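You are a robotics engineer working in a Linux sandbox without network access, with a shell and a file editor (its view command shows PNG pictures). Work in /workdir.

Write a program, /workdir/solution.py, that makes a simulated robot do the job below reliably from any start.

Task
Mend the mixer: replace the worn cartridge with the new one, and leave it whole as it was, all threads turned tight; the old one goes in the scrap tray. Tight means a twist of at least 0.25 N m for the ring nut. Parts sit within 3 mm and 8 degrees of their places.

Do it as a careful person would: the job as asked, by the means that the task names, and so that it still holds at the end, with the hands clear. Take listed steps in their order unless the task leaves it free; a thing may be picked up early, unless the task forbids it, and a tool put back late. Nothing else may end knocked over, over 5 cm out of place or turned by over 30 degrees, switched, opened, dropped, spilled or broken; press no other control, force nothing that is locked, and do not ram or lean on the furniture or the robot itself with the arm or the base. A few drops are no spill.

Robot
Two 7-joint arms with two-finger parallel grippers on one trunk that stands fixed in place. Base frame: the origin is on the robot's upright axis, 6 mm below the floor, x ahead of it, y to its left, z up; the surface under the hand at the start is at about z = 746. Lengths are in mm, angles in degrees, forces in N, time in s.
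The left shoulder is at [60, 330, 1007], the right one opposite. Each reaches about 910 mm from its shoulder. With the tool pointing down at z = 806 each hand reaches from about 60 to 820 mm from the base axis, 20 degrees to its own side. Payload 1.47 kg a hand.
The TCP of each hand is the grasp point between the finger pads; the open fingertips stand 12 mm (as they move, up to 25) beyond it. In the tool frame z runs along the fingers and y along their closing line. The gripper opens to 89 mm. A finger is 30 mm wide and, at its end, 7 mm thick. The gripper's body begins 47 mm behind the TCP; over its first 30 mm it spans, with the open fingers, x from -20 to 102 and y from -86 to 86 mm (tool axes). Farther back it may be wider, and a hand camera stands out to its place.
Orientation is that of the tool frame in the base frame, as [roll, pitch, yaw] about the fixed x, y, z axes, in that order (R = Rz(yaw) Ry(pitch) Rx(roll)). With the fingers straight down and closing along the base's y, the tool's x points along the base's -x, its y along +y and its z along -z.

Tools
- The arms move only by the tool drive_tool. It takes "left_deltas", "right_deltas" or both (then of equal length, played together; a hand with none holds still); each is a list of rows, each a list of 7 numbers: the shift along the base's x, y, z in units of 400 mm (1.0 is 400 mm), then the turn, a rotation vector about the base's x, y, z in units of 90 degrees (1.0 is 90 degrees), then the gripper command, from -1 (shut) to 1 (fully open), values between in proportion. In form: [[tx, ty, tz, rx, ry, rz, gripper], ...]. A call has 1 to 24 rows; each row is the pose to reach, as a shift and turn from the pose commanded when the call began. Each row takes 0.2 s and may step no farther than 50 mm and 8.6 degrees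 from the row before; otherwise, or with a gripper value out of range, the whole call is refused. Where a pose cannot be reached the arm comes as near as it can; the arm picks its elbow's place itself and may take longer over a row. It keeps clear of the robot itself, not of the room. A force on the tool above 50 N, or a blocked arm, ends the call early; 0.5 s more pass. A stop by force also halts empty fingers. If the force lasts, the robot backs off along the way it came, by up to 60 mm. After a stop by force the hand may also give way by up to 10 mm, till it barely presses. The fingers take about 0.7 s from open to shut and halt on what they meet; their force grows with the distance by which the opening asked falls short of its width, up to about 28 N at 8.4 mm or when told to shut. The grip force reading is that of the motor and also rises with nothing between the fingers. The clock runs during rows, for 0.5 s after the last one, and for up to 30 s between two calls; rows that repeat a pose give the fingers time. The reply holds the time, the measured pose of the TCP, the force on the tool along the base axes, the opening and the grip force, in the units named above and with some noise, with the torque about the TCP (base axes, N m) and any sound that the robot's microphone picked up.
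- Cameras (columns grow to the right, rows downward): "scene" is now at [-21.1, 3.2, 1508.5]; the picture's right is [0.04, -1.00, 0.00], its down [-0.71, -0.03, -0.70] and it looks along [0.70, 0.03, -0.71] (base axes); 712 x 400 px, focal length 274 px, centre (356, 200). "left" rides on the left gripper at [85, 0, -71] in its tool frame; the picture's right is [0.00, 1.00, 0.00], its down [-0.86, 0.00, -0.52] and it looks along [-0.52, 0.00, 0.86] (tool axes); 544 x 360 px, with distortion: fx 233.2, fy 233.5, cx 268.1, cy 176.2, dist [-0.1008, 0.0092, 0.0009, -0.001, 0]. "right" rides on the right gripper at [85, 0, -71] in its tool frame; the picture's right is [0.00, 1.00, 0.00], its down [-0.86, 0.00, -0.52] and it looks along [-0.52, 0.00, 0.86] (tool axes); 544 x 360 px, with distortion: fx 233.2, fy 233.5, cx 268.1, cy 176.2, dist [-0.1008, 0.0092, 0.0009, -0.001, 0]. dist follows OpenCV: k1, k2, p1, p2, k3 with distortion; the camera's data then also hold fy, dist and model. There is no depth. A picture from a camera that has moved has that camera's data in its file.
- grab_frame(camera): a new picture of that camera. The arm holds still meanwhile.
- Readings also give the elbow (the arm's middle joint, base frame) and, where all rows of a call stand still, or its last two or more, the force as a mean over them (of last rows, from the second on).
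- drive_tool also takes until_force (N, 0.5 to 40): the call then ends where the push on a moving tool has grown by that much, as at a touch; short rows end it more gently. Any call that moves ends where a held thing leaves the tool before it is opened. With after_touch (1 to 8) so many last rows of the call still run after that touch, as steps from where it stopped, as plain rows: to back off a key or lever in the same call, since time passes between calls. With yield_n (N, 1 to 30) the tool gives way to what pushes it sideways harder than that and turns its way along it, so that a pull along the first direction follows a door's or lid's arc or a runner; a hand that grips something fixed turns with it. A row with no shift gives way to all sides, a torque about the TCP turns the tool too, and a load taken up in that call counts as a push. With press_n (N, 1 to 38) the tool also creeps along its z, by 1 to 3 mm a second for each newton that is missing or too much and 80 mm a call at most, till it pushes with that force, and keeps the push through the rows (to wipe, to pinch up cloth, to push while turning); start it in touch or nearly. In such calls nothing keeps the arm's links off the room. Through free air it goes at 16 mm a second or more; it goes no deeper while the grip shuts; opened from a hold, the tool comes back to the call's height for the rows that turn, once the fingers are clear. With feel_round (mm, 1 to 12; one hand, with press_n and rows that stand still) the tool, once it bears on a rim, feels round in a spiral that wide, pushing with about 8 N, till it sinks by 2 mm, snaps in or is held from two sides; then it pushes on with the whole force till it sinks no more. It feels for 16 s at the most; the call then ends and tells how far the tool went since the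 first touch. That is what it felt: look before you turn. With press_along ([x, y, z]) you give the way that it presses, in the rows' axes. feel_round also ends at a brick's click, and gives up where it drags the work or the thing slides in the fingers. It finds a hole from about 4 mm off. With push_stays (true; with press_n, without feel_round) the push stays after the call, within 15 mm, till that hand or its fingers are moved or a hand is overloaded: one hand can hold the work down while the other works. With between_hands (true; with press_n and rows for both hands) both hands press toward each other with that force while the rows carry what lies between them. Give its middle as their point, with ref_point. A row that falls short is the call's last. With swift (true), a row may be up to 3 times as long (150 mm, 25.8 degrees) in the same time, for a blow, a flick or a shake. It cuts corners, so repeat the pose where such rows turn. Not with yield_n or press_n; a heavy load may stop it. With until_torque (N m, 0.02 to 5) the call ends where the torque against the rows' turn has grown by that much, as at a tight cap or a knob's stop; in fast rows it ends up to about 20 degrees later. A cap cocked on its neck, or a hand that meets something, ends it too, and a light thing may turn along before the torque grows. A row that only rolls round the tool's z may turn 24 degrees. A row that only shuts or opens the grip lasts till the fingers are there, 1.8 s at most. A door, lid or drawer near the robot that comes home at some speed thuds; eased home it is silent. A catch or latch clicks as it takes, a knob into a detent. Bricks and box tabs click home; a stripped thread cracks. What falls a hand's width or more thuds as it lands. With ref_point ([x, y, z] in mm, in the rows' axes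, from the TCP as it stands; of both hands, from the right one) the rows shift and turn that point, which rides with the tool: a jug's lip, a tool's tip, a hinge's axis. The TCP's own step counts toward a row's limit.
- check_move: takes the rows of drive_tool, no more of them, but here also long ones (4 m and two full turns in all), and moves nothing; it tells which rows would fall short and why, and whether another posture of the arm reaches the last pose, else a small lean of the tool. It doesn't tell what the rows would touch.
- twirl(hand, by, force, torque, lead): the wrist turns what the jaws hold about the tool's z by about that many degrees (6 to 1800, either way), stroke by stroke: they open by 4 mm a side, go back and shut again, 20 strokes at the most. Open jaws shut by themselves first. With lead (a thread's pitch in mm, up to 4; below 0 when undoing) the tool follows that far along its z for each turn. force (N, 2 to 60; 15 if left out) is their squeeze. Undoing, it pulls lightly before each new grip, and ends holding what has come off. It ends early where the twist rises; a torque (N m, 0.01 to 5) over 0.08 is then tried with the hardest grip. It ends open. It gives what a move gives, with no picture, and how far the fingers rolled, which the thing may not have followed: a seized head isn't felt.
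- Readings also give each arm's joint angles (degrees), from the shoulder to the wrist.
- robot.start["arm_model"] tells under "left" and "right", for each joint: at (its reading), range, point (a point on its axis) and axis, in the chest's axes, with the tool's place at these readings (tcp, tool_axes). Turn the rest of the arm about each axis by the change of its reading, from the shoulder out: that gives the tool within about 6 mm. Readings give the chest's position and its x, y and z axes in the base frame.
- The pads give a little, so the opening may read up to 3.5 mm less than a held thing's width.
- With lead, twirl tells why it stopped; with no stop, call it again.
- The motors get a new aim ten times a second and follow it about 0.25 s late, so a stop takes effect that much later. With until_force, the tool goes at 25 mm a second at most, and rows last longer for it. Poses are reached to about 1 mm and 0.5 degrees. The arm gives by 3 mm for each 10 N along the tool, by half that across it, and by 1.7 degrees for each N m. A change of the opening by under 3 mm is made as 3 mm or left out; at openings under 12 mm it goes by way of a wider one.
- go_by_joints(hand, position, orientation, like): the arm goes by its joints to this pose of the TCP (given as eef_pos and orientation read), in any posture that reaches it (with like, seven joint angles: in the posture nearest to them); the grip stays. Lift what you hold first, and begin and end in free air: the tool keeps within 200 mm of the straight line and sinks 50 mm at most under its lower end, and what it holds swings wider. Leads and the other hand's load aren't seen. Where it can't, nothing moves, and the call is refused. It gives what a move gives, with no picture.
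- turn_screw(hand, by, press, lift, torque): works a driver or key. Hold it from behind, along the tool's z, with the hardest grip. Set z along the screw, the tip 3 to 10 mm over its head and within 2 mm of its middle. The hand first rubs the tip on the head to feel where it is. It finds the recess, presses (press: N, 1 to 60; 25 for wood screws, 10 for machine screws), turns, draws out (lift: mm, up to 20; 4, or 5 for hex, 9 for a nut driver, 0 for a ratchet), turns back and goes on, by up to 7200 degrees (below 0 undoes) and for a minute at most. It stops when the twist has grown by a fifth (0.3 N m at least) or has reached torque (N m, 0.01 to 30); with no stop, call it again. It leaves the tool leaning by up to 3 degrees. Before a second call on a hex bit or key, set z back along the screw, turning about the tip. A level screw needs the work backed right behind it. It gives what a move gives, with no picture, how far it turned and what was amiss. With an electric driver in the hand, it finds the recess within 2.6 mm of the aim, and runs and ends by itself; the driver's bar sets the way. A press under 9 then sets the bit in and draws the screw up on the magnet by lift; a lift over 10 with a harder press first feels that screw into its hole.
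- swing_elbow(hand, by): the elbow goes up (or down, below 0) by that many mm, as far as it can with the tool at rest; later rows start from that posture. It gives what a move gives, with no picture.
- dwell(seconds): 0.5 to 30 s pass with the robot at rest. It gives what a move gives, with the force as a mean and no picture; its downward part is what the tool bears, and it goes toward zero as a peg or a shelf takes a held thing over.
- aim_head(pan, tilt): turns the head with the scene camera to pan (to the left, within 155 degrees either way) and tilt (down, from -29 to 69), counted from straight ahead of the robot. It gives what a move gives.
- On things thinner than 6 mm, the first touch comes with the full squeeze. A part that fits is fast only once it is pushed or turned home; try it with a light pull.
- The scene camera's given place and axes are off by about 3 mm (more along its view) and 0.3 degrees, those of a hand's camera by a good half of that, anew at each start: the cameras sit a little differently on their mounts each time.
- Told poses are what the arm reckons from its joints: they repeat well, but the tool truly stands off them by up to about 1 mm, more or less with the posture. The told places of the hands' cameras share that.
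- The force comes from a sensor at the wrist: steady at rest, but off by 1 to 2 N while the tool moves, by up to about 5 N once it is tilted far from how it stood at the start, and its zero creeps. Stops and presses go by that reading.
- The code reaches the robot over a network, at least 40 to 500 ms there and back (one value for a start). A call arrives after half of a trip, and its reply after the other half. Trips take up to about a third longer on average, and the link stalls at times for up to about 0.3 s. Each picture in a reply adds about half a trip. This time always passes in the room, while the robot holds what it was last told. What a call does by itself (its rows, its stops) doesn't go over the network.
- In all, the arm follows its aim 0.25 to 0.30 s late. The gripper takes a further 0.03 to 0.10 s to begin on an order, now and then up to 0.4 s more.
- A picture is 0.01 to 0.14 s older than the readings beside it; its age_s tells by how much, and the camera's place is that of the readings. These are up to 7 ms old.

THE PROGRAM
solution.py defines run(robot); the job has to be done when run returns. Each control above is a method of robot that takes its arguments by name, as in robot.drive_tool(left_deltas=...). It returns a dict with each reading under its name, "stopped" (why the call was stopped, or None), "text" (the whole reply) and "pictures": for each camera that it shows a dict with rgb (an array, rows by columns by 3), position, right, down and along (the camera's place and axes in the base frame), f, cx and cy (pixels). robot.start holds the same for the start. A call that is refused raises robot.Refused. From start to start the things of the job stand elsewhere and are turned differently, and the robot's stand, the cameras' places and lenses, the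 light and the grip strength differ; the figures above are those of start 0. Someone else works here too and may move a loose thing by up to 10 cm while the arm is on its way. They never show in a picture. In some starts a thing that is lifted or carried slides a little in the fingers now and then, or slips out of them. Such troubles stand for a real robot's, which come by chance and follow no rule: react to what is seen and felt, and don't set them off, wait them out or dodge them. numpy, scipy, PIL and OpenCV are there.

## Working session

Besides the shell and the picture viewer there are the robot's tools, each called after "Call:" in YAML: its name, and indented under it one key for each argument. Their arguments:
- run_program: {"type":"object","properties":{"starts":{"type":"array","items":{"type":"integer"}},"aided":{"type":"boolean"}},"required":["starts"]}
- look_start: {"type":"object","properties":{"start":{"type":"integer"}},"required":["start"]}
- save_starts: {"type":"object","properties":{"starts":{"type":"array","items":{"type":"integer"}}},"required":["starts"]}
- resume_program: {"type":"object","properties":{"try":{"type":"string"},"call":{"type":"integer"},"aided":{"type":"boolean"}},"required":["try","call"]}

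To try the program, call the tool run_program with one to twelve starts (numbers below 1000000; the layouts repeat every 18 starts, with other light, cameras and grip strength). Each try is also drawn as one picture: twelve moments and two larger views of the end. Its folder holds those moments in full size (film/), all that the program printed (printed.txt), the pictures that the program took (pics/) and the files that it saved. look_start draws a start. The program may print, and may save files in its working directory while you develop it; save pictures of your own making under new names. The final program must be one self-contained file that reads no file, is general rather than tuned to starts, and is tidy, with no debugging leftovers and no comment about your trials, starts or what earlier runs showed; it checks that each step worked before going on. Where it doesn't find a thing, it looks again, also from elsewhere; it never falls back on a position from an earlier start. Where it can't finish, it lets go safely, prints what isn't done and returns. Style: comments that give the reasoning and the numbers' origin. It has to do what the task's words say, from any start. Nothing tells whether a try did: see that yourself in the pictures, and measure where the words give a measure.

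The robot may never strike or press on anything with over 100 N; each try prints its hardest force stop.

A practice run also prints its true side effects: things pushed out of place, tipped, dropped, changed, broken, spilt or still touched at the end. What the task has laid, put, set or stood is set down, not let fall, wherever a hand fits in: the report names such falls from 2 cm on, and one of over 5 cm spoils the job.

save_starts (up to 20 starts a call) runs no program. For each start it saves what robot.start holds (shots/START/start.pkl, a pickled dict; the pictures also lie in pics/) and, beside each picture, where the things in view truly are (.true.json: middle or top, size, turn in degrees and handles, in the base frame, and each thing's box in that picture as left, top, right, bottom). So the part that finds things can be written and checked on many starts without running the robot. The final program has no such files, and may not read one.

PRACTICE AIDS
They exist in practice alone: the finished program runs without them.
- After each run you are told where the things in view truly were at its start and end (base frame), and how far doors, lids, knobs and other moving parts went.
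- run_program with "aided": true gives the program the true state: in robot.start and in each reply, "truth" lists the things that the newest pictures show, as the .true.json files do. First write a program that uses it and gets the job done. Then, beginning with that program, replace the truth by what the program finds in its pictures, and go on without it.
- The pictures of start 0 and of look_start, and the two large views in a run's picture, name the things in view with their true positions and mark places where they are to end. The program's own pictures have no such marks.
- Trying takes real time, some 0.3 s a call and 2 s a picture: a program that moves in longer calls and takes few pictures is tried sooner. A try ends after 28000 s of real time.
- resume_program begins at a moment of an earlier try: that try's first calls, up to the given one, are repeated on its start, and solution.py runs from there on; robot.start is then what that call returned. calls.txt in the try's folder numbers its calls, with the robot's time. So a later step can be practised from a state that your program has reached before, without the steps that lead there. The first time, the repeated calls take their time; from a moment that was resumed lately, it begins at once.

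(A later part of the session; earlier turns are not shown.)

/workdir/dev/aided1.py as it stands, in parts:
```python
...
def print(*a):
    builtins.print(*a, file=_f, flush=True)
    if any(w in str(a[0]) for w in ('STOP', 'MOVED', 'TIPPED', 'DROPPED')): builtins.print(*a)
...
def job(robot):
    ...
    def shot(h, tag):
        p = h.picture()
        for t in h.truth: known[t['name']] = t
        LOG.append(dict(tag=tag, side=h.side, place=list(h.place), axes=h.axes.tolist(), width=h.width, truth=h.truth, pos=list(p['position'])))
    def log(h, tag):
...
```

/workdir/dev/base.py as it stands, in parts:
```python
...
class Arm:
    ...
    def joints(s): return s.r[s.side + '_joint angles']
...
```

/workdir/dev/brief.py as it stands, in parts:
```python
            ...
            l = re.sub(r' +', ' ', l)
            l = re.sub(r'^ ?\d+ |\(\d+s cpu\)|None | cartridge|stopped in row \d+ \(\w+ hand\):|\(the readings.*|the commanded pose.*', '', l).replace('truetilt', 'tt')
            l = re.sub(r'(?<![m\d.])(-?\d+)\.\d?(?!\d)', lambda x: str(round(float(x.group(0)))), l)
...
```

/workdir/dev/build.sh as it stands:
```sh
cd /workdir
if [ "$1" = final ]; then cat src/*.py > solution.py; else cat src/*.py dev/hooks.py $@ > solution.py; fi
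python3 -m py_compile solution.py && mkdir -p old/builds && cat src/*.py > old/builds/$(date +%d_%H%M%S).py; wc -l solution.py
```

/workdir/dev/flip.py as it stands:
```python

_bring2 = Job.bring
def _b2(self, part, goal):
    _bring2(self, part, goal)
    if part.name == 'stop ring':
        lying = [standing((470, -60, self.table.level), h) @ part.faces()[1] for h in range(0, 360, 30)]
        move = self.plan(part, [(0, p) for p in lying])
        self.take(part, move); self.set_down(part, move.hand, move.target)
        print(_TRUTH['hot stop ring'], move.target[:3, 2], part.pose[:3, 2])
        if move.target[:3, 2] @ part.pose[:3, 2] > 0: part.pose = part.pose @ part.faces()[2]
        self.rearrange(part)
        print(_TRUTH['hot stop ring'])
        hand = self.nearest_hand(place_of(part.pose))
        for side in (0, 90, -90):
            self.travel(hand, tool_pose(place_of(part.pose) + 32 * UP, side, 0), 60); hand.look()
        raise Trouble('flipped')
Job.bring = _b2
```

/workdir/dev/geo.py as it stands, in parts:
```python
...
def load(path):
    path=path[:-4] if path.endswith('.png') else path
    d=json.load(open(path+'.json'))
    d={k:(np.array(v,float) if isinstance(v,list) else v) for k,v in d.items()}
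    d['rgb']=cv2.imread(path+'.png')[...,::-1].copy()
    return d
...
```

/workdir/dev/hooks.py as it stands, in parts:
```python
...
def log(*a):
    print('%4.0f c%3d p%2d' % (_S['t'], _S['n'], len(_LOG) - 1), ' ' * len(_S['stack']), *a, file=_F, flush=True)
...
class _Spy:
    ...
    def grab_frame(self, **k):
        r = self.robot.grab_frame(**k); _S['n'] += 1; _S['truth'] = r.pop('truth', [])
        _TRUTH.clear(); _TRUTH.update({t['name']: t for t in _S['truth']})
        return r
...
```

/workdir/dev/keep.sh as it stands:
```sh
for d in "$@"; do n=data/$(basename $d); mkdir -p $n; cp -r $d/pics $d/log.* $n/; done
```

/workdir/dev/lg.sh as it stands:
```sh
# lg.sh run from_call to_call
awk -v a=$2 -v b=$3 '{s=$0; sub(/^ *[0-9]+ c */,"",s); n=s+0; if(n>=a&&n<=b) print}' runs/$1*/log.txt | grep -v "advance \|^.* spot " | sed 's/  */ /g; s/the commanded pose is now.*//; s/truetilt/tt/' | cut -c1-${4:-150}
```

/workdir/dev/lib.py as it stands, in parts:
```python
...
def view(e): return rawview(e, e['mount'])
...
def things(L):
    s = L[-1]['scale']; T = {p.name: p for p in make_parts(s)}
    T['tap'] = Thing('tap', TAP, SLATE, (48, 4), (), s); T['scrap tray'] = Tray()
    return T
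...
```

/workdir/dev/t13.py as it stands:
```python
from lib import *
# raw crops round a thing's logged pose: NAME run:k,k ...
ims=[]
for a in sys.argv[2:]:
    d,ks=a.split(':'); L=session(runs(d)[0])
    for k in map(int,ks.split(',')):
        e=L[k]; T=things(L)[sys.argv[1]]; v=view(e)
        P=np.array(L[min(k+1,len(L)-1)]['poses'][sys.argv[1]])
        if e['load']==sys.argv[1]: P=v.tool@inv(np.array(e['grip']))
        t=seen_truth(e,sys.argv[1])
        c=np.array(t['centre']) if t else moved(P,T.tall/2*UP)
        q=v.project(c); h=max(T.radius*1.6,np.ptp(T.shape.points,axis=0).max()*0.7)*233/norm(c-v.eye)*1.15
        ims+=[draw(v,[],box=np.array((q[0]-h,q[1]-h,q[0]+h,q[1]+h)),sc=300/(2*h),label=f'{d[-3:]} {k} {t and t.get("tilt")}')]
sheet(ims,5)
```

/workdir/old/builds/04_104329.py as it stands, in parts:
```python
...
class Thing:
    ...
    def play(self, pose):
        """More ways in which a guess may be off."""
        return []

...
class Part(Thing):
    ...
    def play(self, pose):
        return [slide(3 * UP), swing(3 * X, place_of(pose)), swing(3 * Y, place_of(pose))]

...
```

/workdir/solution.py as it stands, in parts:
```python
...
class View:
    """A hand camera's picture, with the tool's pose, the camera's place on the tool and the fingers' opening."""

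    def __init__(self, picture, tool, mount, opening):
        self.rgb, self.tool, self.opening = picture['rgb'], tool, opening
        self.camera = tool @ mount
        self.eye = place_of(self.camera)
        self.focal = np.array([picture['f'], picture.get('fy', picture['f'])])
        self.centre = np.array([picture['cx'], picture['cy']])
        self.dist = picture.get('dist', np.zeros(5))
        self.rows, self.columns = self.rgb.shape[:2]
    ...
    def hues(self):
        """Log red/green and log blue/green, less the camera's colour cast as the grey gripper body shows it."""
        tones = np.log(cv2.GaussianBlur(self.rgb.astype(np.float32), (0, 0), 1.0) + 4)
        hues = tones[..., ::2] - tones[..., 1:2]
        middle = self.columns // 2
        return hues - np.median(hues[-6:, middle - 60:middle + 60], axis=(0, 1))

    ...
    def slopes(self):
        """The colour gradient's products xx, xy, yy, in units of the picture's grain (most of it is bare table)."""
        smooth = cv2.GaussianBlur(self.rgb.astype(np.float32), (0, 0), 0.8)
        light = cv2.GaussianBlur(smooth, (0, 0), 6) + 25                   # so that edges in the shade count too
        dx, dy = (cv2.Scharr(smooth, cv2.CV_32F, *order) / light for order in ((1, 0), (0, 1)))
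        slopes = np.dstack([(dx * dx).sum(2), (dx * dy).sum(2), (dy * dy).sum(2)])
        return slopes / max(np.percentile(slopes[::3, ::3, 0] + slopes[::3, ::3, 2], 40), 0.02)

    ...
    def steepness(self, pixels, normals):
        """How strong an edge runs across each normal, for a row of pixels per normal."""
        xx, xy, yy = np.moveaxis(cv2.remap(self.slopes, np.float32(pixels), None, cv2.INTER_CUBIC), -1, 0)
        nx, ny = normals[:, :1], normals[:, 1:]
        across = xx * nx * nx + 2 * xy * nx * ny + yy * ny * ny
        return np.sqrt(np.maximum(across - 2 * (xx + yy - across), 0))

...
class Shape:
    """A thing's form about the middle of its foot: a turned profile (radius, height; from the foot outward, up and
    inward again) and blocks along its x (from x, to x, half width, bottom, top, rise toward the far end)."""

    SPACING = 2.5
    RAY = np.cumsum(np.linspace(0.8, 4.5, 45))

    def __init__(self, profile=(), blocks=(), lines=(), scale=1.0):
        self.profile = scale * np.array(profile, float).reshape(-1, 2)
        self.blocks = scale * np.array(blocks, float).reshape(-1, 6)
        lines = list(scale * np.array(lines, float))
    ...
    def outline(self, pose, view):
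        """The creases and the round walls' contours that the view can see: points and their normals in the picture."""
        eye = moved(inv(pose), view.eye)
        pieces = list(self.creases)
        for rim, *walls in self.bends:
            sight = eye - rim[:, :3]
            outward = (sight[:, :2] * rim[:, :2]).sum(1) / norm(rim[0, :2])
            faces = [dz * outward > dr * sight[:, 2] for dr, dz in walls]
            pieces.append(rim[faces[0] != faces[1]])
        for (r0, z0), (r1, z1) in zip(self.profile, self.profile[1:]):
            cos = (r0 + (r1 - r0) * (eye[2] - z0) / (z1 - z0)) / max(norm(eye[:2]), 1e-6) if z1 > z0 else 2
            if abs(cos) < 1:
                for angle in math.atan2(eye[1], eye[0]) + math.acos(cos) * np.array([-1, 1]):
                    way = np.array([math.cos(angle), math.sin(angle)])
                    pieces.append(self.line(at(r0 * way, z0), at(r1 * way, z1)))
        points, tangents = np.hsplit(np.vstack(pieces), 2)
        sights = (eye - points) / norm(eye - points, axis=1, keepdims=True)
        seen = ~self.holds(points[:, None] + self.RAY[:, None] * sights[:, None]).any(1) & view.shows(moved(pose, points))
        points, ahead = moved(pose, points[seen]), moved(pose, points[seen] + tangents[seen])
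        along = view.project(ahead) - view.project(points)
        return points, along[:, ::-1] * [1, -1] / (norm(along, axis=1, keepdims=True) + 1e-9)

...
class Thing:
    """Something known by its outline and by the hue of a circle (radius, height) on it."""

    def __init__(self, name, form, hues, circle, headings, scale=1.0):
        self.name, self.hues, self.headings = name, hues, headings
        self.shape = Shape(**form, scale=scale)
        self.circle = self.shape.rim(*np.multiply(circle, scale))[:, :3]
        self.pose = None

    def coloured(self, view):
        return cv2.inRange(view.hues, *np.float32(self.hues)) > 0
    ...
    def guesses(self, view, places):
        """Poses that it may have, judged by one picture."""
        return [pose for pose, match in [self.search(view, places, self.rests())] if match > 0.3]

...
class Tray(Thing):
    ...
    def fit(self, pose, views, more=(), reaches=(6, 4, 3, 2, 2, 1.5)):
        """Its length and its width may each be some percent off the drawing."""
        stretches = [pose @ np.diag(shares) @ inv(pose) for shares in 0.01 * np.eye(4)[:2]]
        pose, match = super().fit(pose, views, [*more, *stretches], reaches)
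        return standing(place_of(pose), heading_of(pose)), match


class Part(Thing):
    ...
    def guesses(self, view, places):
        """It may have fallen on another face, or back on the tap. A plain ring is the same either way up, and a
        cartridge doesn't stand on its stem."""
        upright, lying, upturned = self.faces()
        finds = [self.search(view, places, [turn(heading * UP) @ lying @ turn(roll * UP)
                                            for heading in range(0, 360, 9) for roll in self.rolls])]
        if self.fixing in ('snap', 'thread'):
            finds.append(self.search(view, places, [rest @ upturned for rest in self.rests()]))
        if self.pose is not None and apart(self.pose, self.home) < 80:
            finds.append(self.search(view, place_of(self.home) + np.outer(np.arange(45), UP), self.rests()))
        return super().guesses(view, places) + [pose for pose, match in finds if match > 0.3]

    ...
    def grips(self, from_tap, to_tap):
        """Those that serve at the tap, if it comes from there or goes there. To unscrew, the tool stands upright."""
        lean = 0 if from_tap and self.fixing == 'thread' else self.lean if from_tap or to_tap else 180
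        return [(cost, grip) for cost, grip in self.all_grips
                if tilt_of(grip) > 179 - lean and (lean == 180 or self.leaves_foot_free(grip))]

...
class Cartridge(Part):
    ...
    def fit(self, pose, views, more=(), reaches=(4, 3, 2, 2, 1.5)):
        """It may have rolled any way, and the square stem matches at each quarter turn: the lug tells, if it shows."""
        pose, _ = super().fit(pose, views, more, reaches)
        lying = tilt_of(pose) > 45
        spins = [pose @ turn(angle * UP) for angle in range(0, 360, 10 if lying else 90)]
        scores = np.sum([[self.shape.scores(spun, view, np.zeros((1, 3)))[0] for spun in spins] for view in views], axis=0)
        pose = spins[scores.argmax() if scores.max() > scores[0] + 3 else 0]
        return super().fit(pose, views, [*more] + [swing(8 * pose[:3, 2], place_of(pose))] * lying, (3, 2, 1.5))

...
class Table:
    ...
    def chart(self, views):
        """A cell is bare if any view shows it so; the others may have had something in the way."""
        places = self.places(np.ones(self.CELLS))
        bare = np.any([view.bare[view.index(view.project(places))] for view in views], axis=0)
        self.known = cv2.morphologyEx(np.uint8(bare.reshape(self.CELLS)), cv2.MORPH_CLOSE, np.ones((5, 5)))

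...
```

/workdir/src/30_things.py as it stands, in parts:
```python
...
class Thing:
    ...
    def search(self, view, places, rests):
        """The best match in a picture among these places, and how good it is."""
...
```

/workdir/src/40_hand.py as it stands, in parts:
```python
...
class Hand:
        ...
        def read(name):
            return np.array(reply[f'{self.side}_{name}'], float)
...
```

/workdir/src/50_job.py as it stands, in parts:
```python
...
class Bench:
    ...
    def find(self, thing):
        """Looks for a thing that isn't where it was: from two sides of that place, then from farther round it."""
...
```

```bash
cd /workdir && sh dev/lg.sh 038_start207 84 178 140 | grep -v "sightings\|confirm"
```

```text
 196 c 86 p14 check stop ring True m0.92 [556.8 243. 739.8] h178.0 t0.0 ERR [0.8 0. 1.9] yaw 0.0 tt 0 
 196 c 86 p14 set_down stop ring True 
 196 c 86 p14 bring stop ring None 
 196 c 86 p14 plan stop ring right cost 117 side 170 lean 62 -> [470.5 -60.9 756.5] h-60.0 t90.0 
 209 c 91 p15 check stop ring True m0.90 [555.4 243.5 739.8] h178.0 t0.0 ERR [-0.6 0.5 1.9] yaw 0.0 tt 0 
 212 c 93 p15 sink False 
 212 c 94 p16 check stop ring True m0.86 [555.1 243.5 739.8] h178.0 t0.0 ERR [-0.9 0.5 1.9] yaw 0.0 tt 0 
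 217 c100 p16 grasp stop ring True dw 1.0 F 28.4 
 217 c100 p16 pick_up stop ring True 
 226 c103 p17 regard stop ring m0.85 d[ 0.2 -0.2 0. ] rot[-0. -0. -0.] ERR [-0.9 1.4 -0.1] yaw -131.6 tt 90 
 230 c105 p17 sink True gap 15.2 
 232 c108 p18 check stop ring True m0.82 [472.4 -59.3 756.5] h-60.2 t90.0 ERR [-1.7 3.2 1.5] yaw -0.2 tt 90 
 232 c108 p18 set_down stop ring True 
 232 c108 p18 plan stop ring None 
 232 c108 p18 plan stop ring None 
 232 c108 p18 plan stop ring left cost 125 side 180 lean 62 -> [490. 117. 739.8] h88.0 t0.0 
 232 c108 p18 plan stop ring None 
 232 c108 p18 plan stop ring None 
 232 c108 p18 plan stop ring left cost 155 side 180 lean 62 -> [490. 117. 739.8] h88.0 t0.0 
 232 c108 p18 plan stop ring None 
 232 c108 p18 plan stop ring None 
 232 c108 p18 plan stop ring left cost 127 side 180 lean 62 -> [490. 117. 739.8] h88.0 t0.0 
 232 c108 p18 plan stop ring left cost 128 side 180 lean 62 -> [490. 117. 739.8] h88.0 t0.0 
 232 c108 p18 plan stop ring right cost 135 side 180 lean 62 -> [490. 117. 739.8] h148.0 t0.0 
 232 c108 p18 plan stop ring right cost 136 side 180 lean 62 -> [490. 117. 739.8] h148.0 t0.0 
 232 c108 p18 plan stop ring right cost 138 side 180 lean 62 -> [490. 117. 739.8] h148.0 t0.0 
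 232 c108 p18 plan stop ring left cost 158 side 180 lean 62 -> [490. 117. 739.8] h88.0 t0.0 
 232 c108 p18 plan stop ring left cost 127 side 180 lean 62 -> [490. 117. 739.8] h88.0 t0.0 
 232 c108 p18 plan stop ring left cost 156 side 180 lean 62 -> [490. 117. 739.8] h88.0 t0.0 
 232 c108 p18 plan stop ring left cost 63 side 36 lean 90 -> [490. 117. 756.5] h-60.2 t90.0 
 250 c112 p19 check stop ring True m0.90 [469.8 -55.4 756.5] h-59.9 t90.0 ERR [-0.1 0.1 1.5] yaw 0.1 tt 90 
 255 c114 p19 sink False 
 255 c115 p20 check stop ring True m0.88 [470. -56.2 756.5] h-60.8 t90.0 ERR [-0. -0.8 1.5] yaw -0.8 tt 90 
 260 c121 p20 grasp stop ring True dw 1.3 F 28.2 
 260 c121 p20 pick_up stop ring True 
 265 c123 p21 regard stop ring m0.87 d[ 0.7 -0. -0. ] rot[-0. -0. -0.] ERR [ 0.5 -0.6 1. ] yaw -65.0 tt 90 
 270 c125 p21 sink True gap 16.1 
 272 c128 p22 check stop ring True m0.90 [506.1 126.1 756.5] h-59.9 t90.0 ERR [ 0.1 -0.4 1.5] yaw 0.1 tt 90 
 272 c128 p22 set_down stop ring True 
 272 c128 p22 rearrange stop ring None (4s cpu)
 298 c140 p25 END cpu 58
```

```bash
cd /workdir && sed -i 's/^        self.rearrange(part)$/        for _ in range(4):\n            if tilt_of(part.pose) > 20: self.rearrange(part)/' dev/flip.py && sh dev/build.sh dev/flip.py
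```

```text
1525 solution.py
```

Call:
run_program:
  starts: [207]
  aided: true

```text
start 207: the program ran to its end; ended at 327 s after 157 calls; force stops 0; side effects: none; picture: runs/039_start207/film.png
truly, at the start (base frame, mm): new cartridge middle [527.0, -64.0, 775.0], turned -45.0 degrees; dome cover middle [723.0, 163.0, 840.0], turned -92.0 degrees; tap lever middle [693.0, 164.0, 873.0], turned -92.0 degrees; scrap top [692.0, -88.0, 742.0], turned -79.0 degrees
truly, at the end (base frame, mm): new cartridge middle [527.0, -64.0, 775.0], turned -45.0 degrees; hot stop ring middle [481.0, 123.0, 742.0], turned 0.0 degrees; ring nut middle [723.0, 163.0, 835.0], turned -92.0 degrees; dome cover middle [577.0, 66.0, 756.0], turned -92.0 degrees; tap lever middle [649.0, 319.0, 753.0], turned -91.0 degrees; worn cartridge middle [722.0, 163.0, 837.0], turned -92.0 degrees; scrap top [692.0, -88.0, 742.0], turned -79.0 degrees
{'name': 'hot stop ring', 'centre': [468.0, -59.0, 755.0], 'size': [33.0, 33.0, 8.0], 'yaw': 30.0, 'tilt': 90, 'foot_top_z': [737.0, 773.0]} [-0.5  0.9  0. ] [-0.5  0.9  0. ]
{'name': 'hot stop ring', 'centre': [481.0, 123.0, 742.0], 'size': [33.0, 33.0, 8.0], 'yaw': 0.0, 'tilt': 180, 'foot_top_z': [738.0, 746.0]}
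Stopped: flipped. Not done: stop ring to the table; ring nut to the table; worn cartridge to the tray; new cartridge to the tap; ring nut to the tap; stop ring to the tap; dome to the tap; lever to the tap.
```

```bash
cd /workdir && sh dev/lg.sh 039_start207 128 198 140 | grep -v "sightings\|confirm"; N=1 python3 dev/brief.py 039 >/dev/null; cd dev; python3 t13.py "stop ring" 039_start207:13,14,26,27,28
```

```text
 277 c128 p23 check stop ring True m0.86 [484.5 116.2 756.1] h-60.0 t90.0 ERR [ 0.6 -1.3 1.1] yaw -1.0 tt 90 
 281 c130 p23 sink False 
 281 c131 p24 check stop ring True m0.73 [484.8 115.3 756.1] h-59.6 t90.0 ERR [ 0.9 -2.2 1.1] yaw -0.6 tt 90 
 287 c137 p24 grasp stop ring True dw 0.4 F 28.1 
 287 c137 p24 pick_up stop ring True 
 294 c140 p25 regard stop ring m0.78 d[ 0.5 -0.2 -0. ] rot[ 0. 0. -0.] ERR [0.2 0.3 1.6] yaw 177.9 tt 179 
 298 c142 p25 sink True gap 0.0 
 300 c145 p26 check stop ring True m0.88 [481.8 123.2 739.3] h88.0 t0.0 ERR [0.8 0.2 1.4] yaw 178.0 tt 180 
 300 c145 p26 set_down stop ring True 
 300 c145 p26 rearrange stop ring None 
 327 c157 p29 END cpu 57
```

View /workdir/pics/m.png

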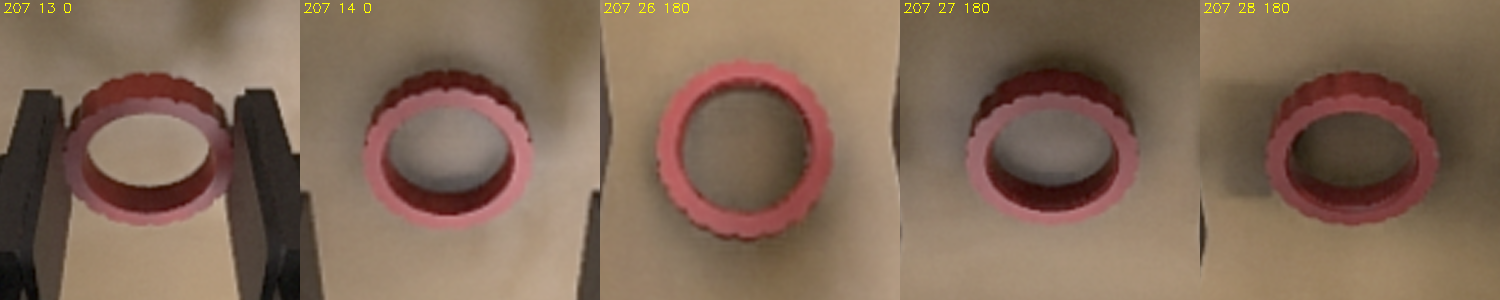

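```bash
cd /workdir; python3 - <<'EOF'
import re, glob
for f in sorted(glob.glob('data/*/log.txt')):
    for l in open(f):
        m=re.search(r'regard (.*?) (?:m\S+ )?d\[([^\]]*)\] rot\[([^\]]*)\]',l)
        if m:
            d=[float(x) for x in m.group(2).split()]; r=[float(x) for x in m.group(3).split()]
            if (max(map(abs,d))>4 or max(map(abs,r[:2]))>6) and f[5:8] not in ('029','030','032','033'): print(f[5:8],f[14:17],re.sub(' +',' ',l.strip())[:140])
EOF
```

```text
028 151 354 c138 p22 regard new cartridge None d[ 6.4 -0.8 0. ] rot[ 0.7 8.5 -2.3] ERR [ 0.6 0.5 -0.8] yaw -2.4 truetilt 9
031 174 348 c125 p17 regard worn cartridge m0.75 d[ 3.1 -0.2 15.1] rot[-0.2 -1.9 11.4] ERR [ 4.5 -2.2 9. ] yaw 8.7 truetilt 0
031 174 358 c130 p18 regard worn cartridge m0.76 d[-3.2 -0.2 5.8] rot[-0.2 0.2 6.8] ERR [ 1.7 -0.4 2.4] yaw 1.2 truetilt 1
031 176 884 c278 p43 regard ring nut m0.58 d[-3.6 0. 10.6] rot[ -0. -13.4 -0. ] ERR [ -2. 1. -11.5] yaw 125.2 truetilt 179
031 176 1181 c310 p45 regard ring nut m0.64 d[-4.3 -0.1 11.1] rot[ -0. -13.2 0. ] ERR [ -2.4 1. -11.7] yaw -78.7 truetilt 180
031 176 1613 c409 p55 regard ring nut m0.57 d[-2.5 -0. 14. ] rot[-0. -2.2 -0. ] ERR [ -0.7 -0.4 -13.5] yaw 77.6 truetilt 179
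031 176 2219 c472 p59 regard ring nut m0.61 d[-4.4 -0.1 11.7] rot[ 0. -13. 0.] ERR [ -2.4 1.1 -12. ] yaw 31.3 truetilt 180
031 176 2547 c515 p62 regard ring nut m0.61 d[-4. -0.2 11.2] rot[ -0. -13.9 -0. ] ERR [ -2.6 0.9 -11.7] yaw -177.8 truetilt 179
031 176 2950 c592 p71 regard ring nut m0.57 d[-4.8 -0.1 10.2] rot[ -0. -13.7 -0. ] ERR [ -1.7 0.3 -10. ] yaw -28.7 truetilt 180
031 176 3295 c644 p75 regard ring nut m0.61 d[-2.9 0.2 4.9] rot[-0. 1.2 0. ] ERR [-1.7 1. -4.1] yaw 122.6 truetilt 180
031 179 120 c 41 p 9 regard lever m0.55 d[ 9.1 -0. 7.5] rot[ 0.9 17. 6.3] ERR [ 7.5 -3.8 7.5] yaw 0.2 truetilt 17
034 198 326 c102 p15 regard ring nut m0.80 d[ 0.1 -0. 4.7] rot[ 0. -0. -0.] ERR [-0.8 -0.6 -0.8] yaw -3.2 truetilt 1
034 198 367 c132 p17 regard worn cartridge m0.69 d[-1.7 -0.1 4.8] rot[-0.8 1.4 2.3] ERR [-1.5 -0.5 -3.3] yaw 1.2 truetilt 0
034 201 306 c 99 p15 regard ring nut m0.78 d[ 0.5 -0.1 5.7] rot[-0. -0.8 0. ] ERR [-0.4 0.6 -0.2] yaw 178.2 truetilt 0
034 201 523 c232 p36 regard ring nut m0.78 d[-0.8 -0.1 5.6] rot[-0. -1.4 0. ] ERR [-0.3 0.4 -0. ] yaw 177.0 truetilt 0
034 205 342 c102 p17 regard ring nut m0.78 d[-1.1 0. 5.4] rot[-0. -1.1 -0. ] ERR [ 0.1 0.5 -0.2] yaw -0.2 truetilt 0
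034 205 418 c152 p24 regard new cartridge m0.82 d[-8. -0.8 3.2] rot[ 0.2 -6.1 4.9] ERR [ 0.6 -1.7 -2.7] yaw -1.2 truetilt 8
034 209 156 c 40 p 9 regard lever m0.84 d[-1.3 -0. 9.6] rot[ 0.1 2. -0.2] ERR [ 0.7 0.6 -1. ] yaw -0.2 truetilt 2
```

```bash
cd /workdir && sh dev/lg.sh 031_start174 118 140 140; grep -h "said" data/03[14]*/log.txt | sed 's/.*said: //; s/the commanded pose.*//; s/[-0-9.]\+/N/g' | sort | uniq -c | sort -rn | cut -c1-200; grep -h "settle blocked" runs/034*/log.txt | head; python3 - <<'EOF'
import re, glob, collections
C=collections.defaultdict(list)
for f in sorted(glob.glob('/workdir/data/034*/log.txt')):
    L=open(f).read().split('\n')
    for k,l in enumerate(L):
        m=re.search(r'(regard|check) (.*?) True m(\S+)',l)
        if m: C[m.group(1),m.group(2)].append(float(m.group(3)))
        m=re.search(r'rise (\S+) score (\S+) next (\S+)',l)
        if m: C['rise',L[k+1].split('seated ')[1][:-6]].append(float(m.group(1))); C['ratio',L[k+1].split('seated ')[1][:-6]].append(round(float(m.group(3))/float(m.group(2)),2))
        m=re.search(r'grasp (.*?) True dw (\S+) F (\S+)',l)
        if m: C['dw',m.group(1)].append(float(m.group(2))); C['F',''].append(float(m.group(3)))
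for k in sorted(C): v=sorted(C[k]); print(k,len(v),v[:3],v[len(v)//2],v[-2:])
EOF
```

```text
 348 c125 p17 regard worn cartridge m0.75 d[ 3.1 -0.2 15.1] rot[-0.2 -1.9 11.4] ERR [ 4.5 -2.2 9. ] yaw 8.7 tt 0 
 352 c128 p17 sink True gap 7.8 
 352 c128 p17 set_down worn cartridge False 
 352 c128 p17 rearrange worn cartridge None 
 352 c128 p17 plan worn cartridge None 
 352 c128 p17 plan worn cartridge left cost 19 side 171 lean 2 -> [433. -39. 744.] h179.8 t0.0 
 358 c130 p18 regard worn cartridge m0.76 d[-3.2 -0.2 5.8] rot[-0.2 0.2 6.8] ERR [ 1.7 -0.4 2.4] yaw 1.2 tt 1 
 362 c132 p18 sink True gap 1.9 
 364 c135 p19 check worn cartridge True m0.69 [433.7 -38.2 744. ] h-91.9 t0.0 ERR [ 2.6 -2.7 1.3] yaw 90.1 tt 0 
 364 c135 p19 set_down worn cartridge True 
 364 c135 p19 rearrange worn cartridge None 
 364 c135 p19 plan worn cartridge right cost 15 side 130 lean 0 -> [ 666.7 -231.8 747.5] h-123.2 t0.0 
 375 c139 p20 check worn cartridge True m0.72 [433.3 -35.9 744. ] h178.9 t0.0 ERR [0.8 1.2 1.3] yaw 0.9 tt 0 
 375 c139 p20 pick_up worn cartridge False 
 375 c139 p20 plan worn cartridge right cost 15 side -140 lean 0 -> [ 666.7 -231.8 747.5] h146.8 t0.0 
     68 fingers rolled: N | strokes: N
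     36 heard: pop
     32 heard: snap
     29 the left tool went since the first touch: [N, N, N] | stopped in row N (left hand): it sank and bears again, or is held from two sides; 
     18 fingers rolled: N | strokes: N | stopped: it has come off its thread and is still held
     17 fingers rolled: N | strokes: N | stopped: the twist at the wrist rose to the torque asked for
      9 stopped in row N (left hand): the held thing left the tool; 
      5 heard: thud | stopped in row N (left hand): the held thing left the tool; 
      4 the left tool went since the first touch: [N, N, N]
      2 heard: snap | stopped in row N (left hand): the force on the tool passed its limit at N N (the readings are from after the stop); 
      1 stopped in row N (right hand): the held thing left the tool; 
('F', '') 132 [27.0, 27.1, 27.1] 27.9 [28.5, 28.6]
('check', 'dome') 36 [0.55, 0.55, 0.59] 0.73 [0.85, 0.88]
('check', 'lever') 46 [0.64, 0.67, 0.7] 0.81 [0.88, 0.88]
('check', 'new cartridge') 34 [0.43, 0.52, 0.6] 0.75 [0.84, 0.85]
('check', 'ring nut') 38 [0.7, 0.73, 0.74] 0.82 [0.86, 0.88]
('check', 'scrap tray') 37 [0.65, 0.68, 0.68] 0.79 [0.88, 0.89]
('check', 'stop ring') 35 [0.83, 0.83, 0.85] 0.89 [0.92, 0.93]
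('check', 'worn cartridge') 32 [0.65, 0.65, 0.66] 0.72 [0.79, 0.79]
('dw', 'dome') 24 [-0.4, -0.2, -0.2] 0.4 [1.1, 1.1]
('dw', 'lever') 29 [-0.7, -0.7, -0.5] -0.3 [0.3, 0.3]
('dw', 'new cartridge') 15 [-0.6, -0.5, -0.5] -0.3 [0.0, 0.1]
('dw', 'ring nut') 25 [-0.1, -0.1, -0.1] 0.2 [0.7, 0.7]
('dw', 'stop ring') 24 [0.0, 0.1, 0.9] 1.2 [1.3, 1.3]
('dw', 'worn cartridge') 15 [-0.6, -0.5, -0.5] -0.2 [0.0, 0.1]
('ratio', 'dome') 12 [0.6, 0.62, 0.64] 0.68 [0.71, 0.75]
('ratio', 'lever') 12 [0.47, 0.51, 0.52] 0.57 [0.61, 0.64]
('ratio', 'new cartridge') 12 [0.19, 0.23, 0.38] 0.65 [0.7, 0.74]
('ratio', 'ring nut') 12 [-0.02, 0.08, 0.09] 0.18 [0.19, 0.25]
('ratio', 'stop ring') 12 [0.1, 0.11, 0.2] 0.26 [0.39, 0.43]
('rise', 'dome') 12 [-1.0, -0.5, -0.25] 0.0 [0.5, 0.75]
('rise', 'lever') 12 [-0.25, -0.25, 0.0] 0.0 [0.5, 0.75]
('rise', 'new cartridge') 12 [-0.25, -0.25, -0.25] 0.0 [0.25, 1.0]
('rise', 'ring nut') 12 [-0.75, -0.75, -0.5] -0.25 [0.0, 0.25]
('rise', 'stop ring') 12 [-1.25, -0.5, -0.5] 0.0 [0.0, 0.25]
```

```bash
cd /workdir && cp -r src old/src_before_tidy && cat > src/00_geometry.py <<'EOF'
"""Replaces the worn cartridge of a mixer tap.

Lever, dome, stop ring and ring nut come off and are parked on the table, the worn cartridge goes into the scrap
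tray, the new one into the tap, and the four parts go back. Every thing is found by laying its outline over the hand
cameras' pictures: on the table before it is gripped, in the fingers before it is put anywhere, and once more after
it is let go. A part that has fallen or been moved is looked for, stood up if need be, and taken again.

Lengths are in mm, angles in degrees, forces in N; poses are 4 x 4 matrices.
"""
import collections
import contextlib
import itertools
import math
from functools import cache, cached_property

import cv2
import numpy as np
from numpy.linalg import inv, norm
from scipy.linalg import expm
from scipy.spatial.transform import Rotation

X, Y, UP = np.eye(3)
SIDES = (-1, 1)


class Trouble(Exception):
    """A step failed and the program knows no way on."""


class Lost(Exception):
    """The carried part has left the fingers."""


# ------------------------------------------------------------------------------------------------------------ geometry

def wrap(angle):
    return (angle + 180.0) % 360.0 - 180.0


def bearing(vector):
    return math.degrees(math.atan2(vector[1], vector[0]))


def at(xy, z):
    return np.array([xy[0], xy[1], z], float)


def frame(place=(0, 0, 0), axes=np.eye(3)):
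    pose = np.eye(4)
    pose[:3, :3], pose[:3, 3] = axes, place
    return pose


def turn(rotvec, about=(0, 0, 0)):
    axes = Rotation.from_rotvec(rotvec, degrees=True).as_matrix()
    return frame(about - axes @ about, axes)


def rotvec_of(pose):
    return Rotation.from_matrix(pose[:3, :3]).as_rotvec(degrees=True)


def swing_between(start, end):
    """The least turn that takes one direction into another."""
    return Rotation.align_vectors([end], [start])[0].as_rotvec(degrees=True)


def place_of(pose):
    return pose[:3, 3].copy()


def heading_of(pose):
    return bearing(pose[:3, 0])


def tilt_of(pose):
    """0 for a part that stands upright, 180 for a tool that points straight down."""
    return math.degrees(math.acos(np.clip(pose[2, 2], -1, 1)))


def raised(pose, by):
    return frame(by * UP) @ pose


def moved(pose, points):
    return np.asarray(points, float) @ pose[:3, :3].T + pose[:3, 3]


def apart(a, b):
    """Level distance between two poses."""
    return norm(a[:2, 3] - b[:2, 3])


def alike(a, b, mm, degrees):
    return apart(a, b) < mm and norm(rotvec_of(a @ inv(b))) < degrees


def standing(place, heading=0.0):
    return frame(place) @ turn(heading * UP)


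def tool_pose(place, heading, lean=0.0):
    """Fingers down with the camera's side toward `heading`; `lean` tips the camera's side up."""
    return standing(place, heading) @ turn(-lean * Y) @ turn(180 * X)


def plumb(tool):
    """The same tool pose, swung till the fingers point straight down."""
    return turn(swing_between(tool[:3, 2], -UP), place_of(tool)) @ tool


# The ways in which a fit may change a pose, each scaled to how far off the pose is likely to be.

def slide(by):
    return frame(by) - np.eye(4)


def swing(rotvec, about):
    cross = np.cross(np.eye(3), np.radians(rotvec))
    return frame(-cross @ about, np.eye(3) + cross) - np.eye(4)


def grow(share, about):
    return frame(-share * about, (1 + share) * np.eye(3)) - np.eye(4)


EOF
cat > src/20_view.py <<'EOF'
# ------------------------------------------------------------------------------------------------------------ pictures

def tip_reach(opening):
    """How far the fingertips stand beyond the TCP. They swing on 55 mm links, which gives the told 12 to 25 mm."""
    return math.sqrt(55.0 ** 2 - ((opening - 18.0) / 2) ** 2) - 30.1


def disc(across):
    return cv2.getStructuringElement(cv2.MORPH_ELLIPSE, (across, across))


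def camera_pose(picture):
    return frame(picture['position'], np.column_stack([picture[axis] for axis in ('right', 'down', 'along')]))


class View:
    """A hand camera's picture, with the tool's pose, the camera's place on the tool and the fingers' opening.
    Light, colour cast and grain differ between pictures, so hues and edges are judged against the picture itself."""

    def __init__(self, picture, tool, mount, opening):
        self.rgb, self.tool, self.opening = picture['rgb'], tool, opening
        self.camera = tool @ mount
        self.eye = place_of(self.camera)
        self.focal = np.array([picture['f'], picture.get('fy', picture['f'])])
        self.centre = np.array([picture['cx'], picture['cy']])
        self.dist = picture.get('dist', np.zeros(5))
        self.rows, self.columns = self.rgb.shape[:2]

    def project(self, points):
        """OpenCV's lens model, capped well outside the picture, where its polynomial would fold back."""
        local = moved(inv(self.camera), points)
        x, y = np.moveaxis(local[..., :2] / np.maximum(local[..., 2:], 1.0), -1, 0)
        k1, k2, p1, p2, k3 = self.dist
        r2 = np.minimum(x * x + y * y, 4.0)
        radial = 1 + r2 * (k1 + r2 * (k2 + r2 * k3)) + 2 * (p1 * y + p2 * x)
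        return np.stack([x * radial + p2 * r2, y * radial + p1 * r2], -1) * self.focal + self.centre

    def index(self, points):
        """Row and column at which points show; what falls outside the picture lands on its border."""
        pixels = np.rint(np.clip(self.project(points), 0, [self.columns - 1, self.rows - 1])).astype(int)
        return pixels[..., 1], pixels[..., 0]

    @cached_property
    def cover(self):
        """0 where the room shows, 1 on the fingers and their links (their corners in the tool's axes, with 1 to 3 mm
        to spare), 2 on the border and on the gripper's body, which fills the lowest 36 rows."""
        cover = np.zeros((self.rows, self.columns), np.uint8)
        half, tip = self.opening / 2, tip_reach(self.opening)
        corners = [(17, half + 10, tip + 1), (17, half - 2, tip + 1), (-16, half - 2, tip), (-16, half - 2, -70),
                   (0, 64 + half / 2, -70), (16, 64 + half / 2, -55), (16, half + 22, tip - 44)]
        for side in SIDES:
            cv2.fillPoly(cover, [np.int32(self.project(moved(self.tool, np.multiply(corners, [1, side, 1]))))], 1)
        cover[-36:] = cover[:3] = cover[:, :3] = cover[:, -3:] = 2
        return cover

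    def shows(self, points):
        """Which points the gripper leaves in sight. The camera sits midway: no finger hides what is between them."""
        between = np.abs(moved(inv(self.tool), points)[..., 1]) < self.opening / 2 - 0.5
        return self.cover[self.index(points)] <= between

    @cached_property
    def hues(self):
        """Log red/green and log blue/green, less the camera's colour cast as the grey gripper body shows it."""
        tones = np.log(cv2.GaussianBlur(self.rgb.astype(np.float32), (0, 0), 1.0) + 4)
        hues = tones[..., ::2] - tones[..., 1:2]
        middle = self.columns // 2
        return hues - np.median(hues[-6:, middle - 60:middle + 60], axis=(0, 1))

    @cached_property
    def slopes(self):
        """The colour gradient's products xx, xy, yy, in units of the picture's grain (most of it is bare table)."""
        smooth = cv2.GaussianBlur(self.rgb.astype(np.float32), (0, 0), 0.8)
        light = cv2.GaussianBlur(smooth, (0, 0), 6) + 25                   # so that edges in the shade count too
        dx, dy = (cv2.Scharr(smooth, cv2.CV_32F, *order) / light for order in ((1, 0), (0, 1)))
        slopes = np.dstack([(dx * dx).sum(2), (dx * dy).sum(2), (dy * dy).sum(2)])
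        return slopes / max(np.percentile(slopes[::3, ::3, 0] + slopes[::3, ::3, 2], 40), 0.02)

    @cached_property
    def bare(self):
        """Where the bare table shows: the largest patch that has the commonest hue and no edges (slopes under about
        three times the grain). Glare may wash out half of that hue."""
        calm = (cv2.GaussianBlur(self.slopes[..., 0] + self.slopes[..., 2], (0, 0), 1.2) < 8) & (self.cover == 0)
        wood = np.median(self.hues[calm], axis=0)
        wooden = norm(cv2.GaussianBlur(self.hues, (0, 0), 1.5) - wood, axis=2) < 0.12 + 0.55 * norm(wood)
        patches = cv2.morphologyEx(np.uint8(calm & wooden), cv2.MORPH_OPEN, np.ones((5, 5)))
        labels = cv2.connectedComponents(patches, connectivity=4)[1]
        return labels == 1 + np.argmax(np.bincount(labels.ravel(), minlength=2)[1:])

    def steepness(self, pixels, normals):
        """How strong an edge runs across each normal, for a row of pixels per normal."""
        xx, xy, yy = np.moveaxis(cv2.remap(self.slopes, np.float32(pixels), None, cv2.INTER_CUBIC), -1, 0)
        nx, ny = normals[:, :1], normals[:, 1:]
        across = xx * nx * nx + 2 * xy * nx * ny + yy * ny * ny
        return np.sqrt(np.maximum(across - 2 * (xx + yy - across), 0))

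    @cached_property
    def edge_maps(self):
        """For each of 12 directions, near 1 within a pixel or two of a thin edge that runs that way (give or take
        20 degrees). An edge counts from 2 to 3.5 times the grain on, and in full at 6 times."""
        xx, xy, yy = np.moveaxis(self.slopes, -1, 0)
        angle, size = np.arctan2(2 * xy, xx - yy) / 2, np.sqrt(np.hypot(2 * xy, xx - yy))
        dx, dy = np.int16(20 * size * np.cos(angle)), np.int16(20 * size * np.sin(angle))
        worth = (cv2.Canny(dx, dy, 20 * 2, 20 * 3.5, L2gradient=True) > 0) * np.minimum(size / 6, 1)
        maps = [worth * np.clip(4 * np.cos(2 * (angle - k * math.pi / 12)) - 2.6, 0, 1) for k in range(12)]
        return np.array([cv2.GaussianBlur(cv2.dilate(m, np.ones((3, 3))), (0, 0), 0.8) for m in maps], np.float16)


REACHES = (4, 3, 2, 2, 1.5)        # how many pixels to either side a fit looks for an edge, round by round


class Shape:
    """A thing's form about the middle of its foot: a turned profile (radius, height; from the foot outward, up and
    inward again), blocks along its x (from x, to x, half width, bottom, top, rise toward the far end) and lines."""

    SPACING = 2.5                                    # between the outline's points: 2 to 6 pixels
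    RAY = np.cumsum(np.linspace(0.8, 4.5, 45))       # steps along a line of sight, out to the tap's size

    def __init__(self, profile=(), blocks=(), lines=(), scale=1.0):
        self.profile = scale * np.array(profile, float).reshape(-1, 2)
        self.blocks = scale * np.array(blocks, float).reshape(-1, 6)
        lines = list(scale * np.array(lines, float))
        for x0, x1, half, z0, z1, rise in self.blocks:
            corners = np.array([(x, y, z + up) for x, up in ((x0, 0), (x1, rise))
                                for y in (-half, half) for z in (z0, z1)])
            lines += [corners[[k, k + bit]] for k in range(8) for bit in (1, 2, 4) if not k & bit]
        self.creases = [self.line(*ends) for ends in lines]
        self.bends = []                                                    # gentle ones, which show only as contour
        for before, corner, after in zip(np.roll(self.profile, 1, 0), self.profile, np.roll(self.profile, -1, 0)):
            if abs(wrap(bearing(after - corner) - bearing(corner - before))) < 40:
                self.bends.append((self.rim(*corner), corner - before, after - corner))
            elif corner[0] > 0:
                self.creases.append(self.rim(*corner))
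        self.points = np.vstack(self.creases + [rim for rim, _, _ in self.bends])[:, :3]
        self.section = np.zeros((800, 400), np.uint8)                      # the profile's area, 5 cells to the mm
        if len(self.profile):
            cv2.fillPoly(self.section, [np.int32(np.rint(5 * self.profile + [0, 1]))], 1)
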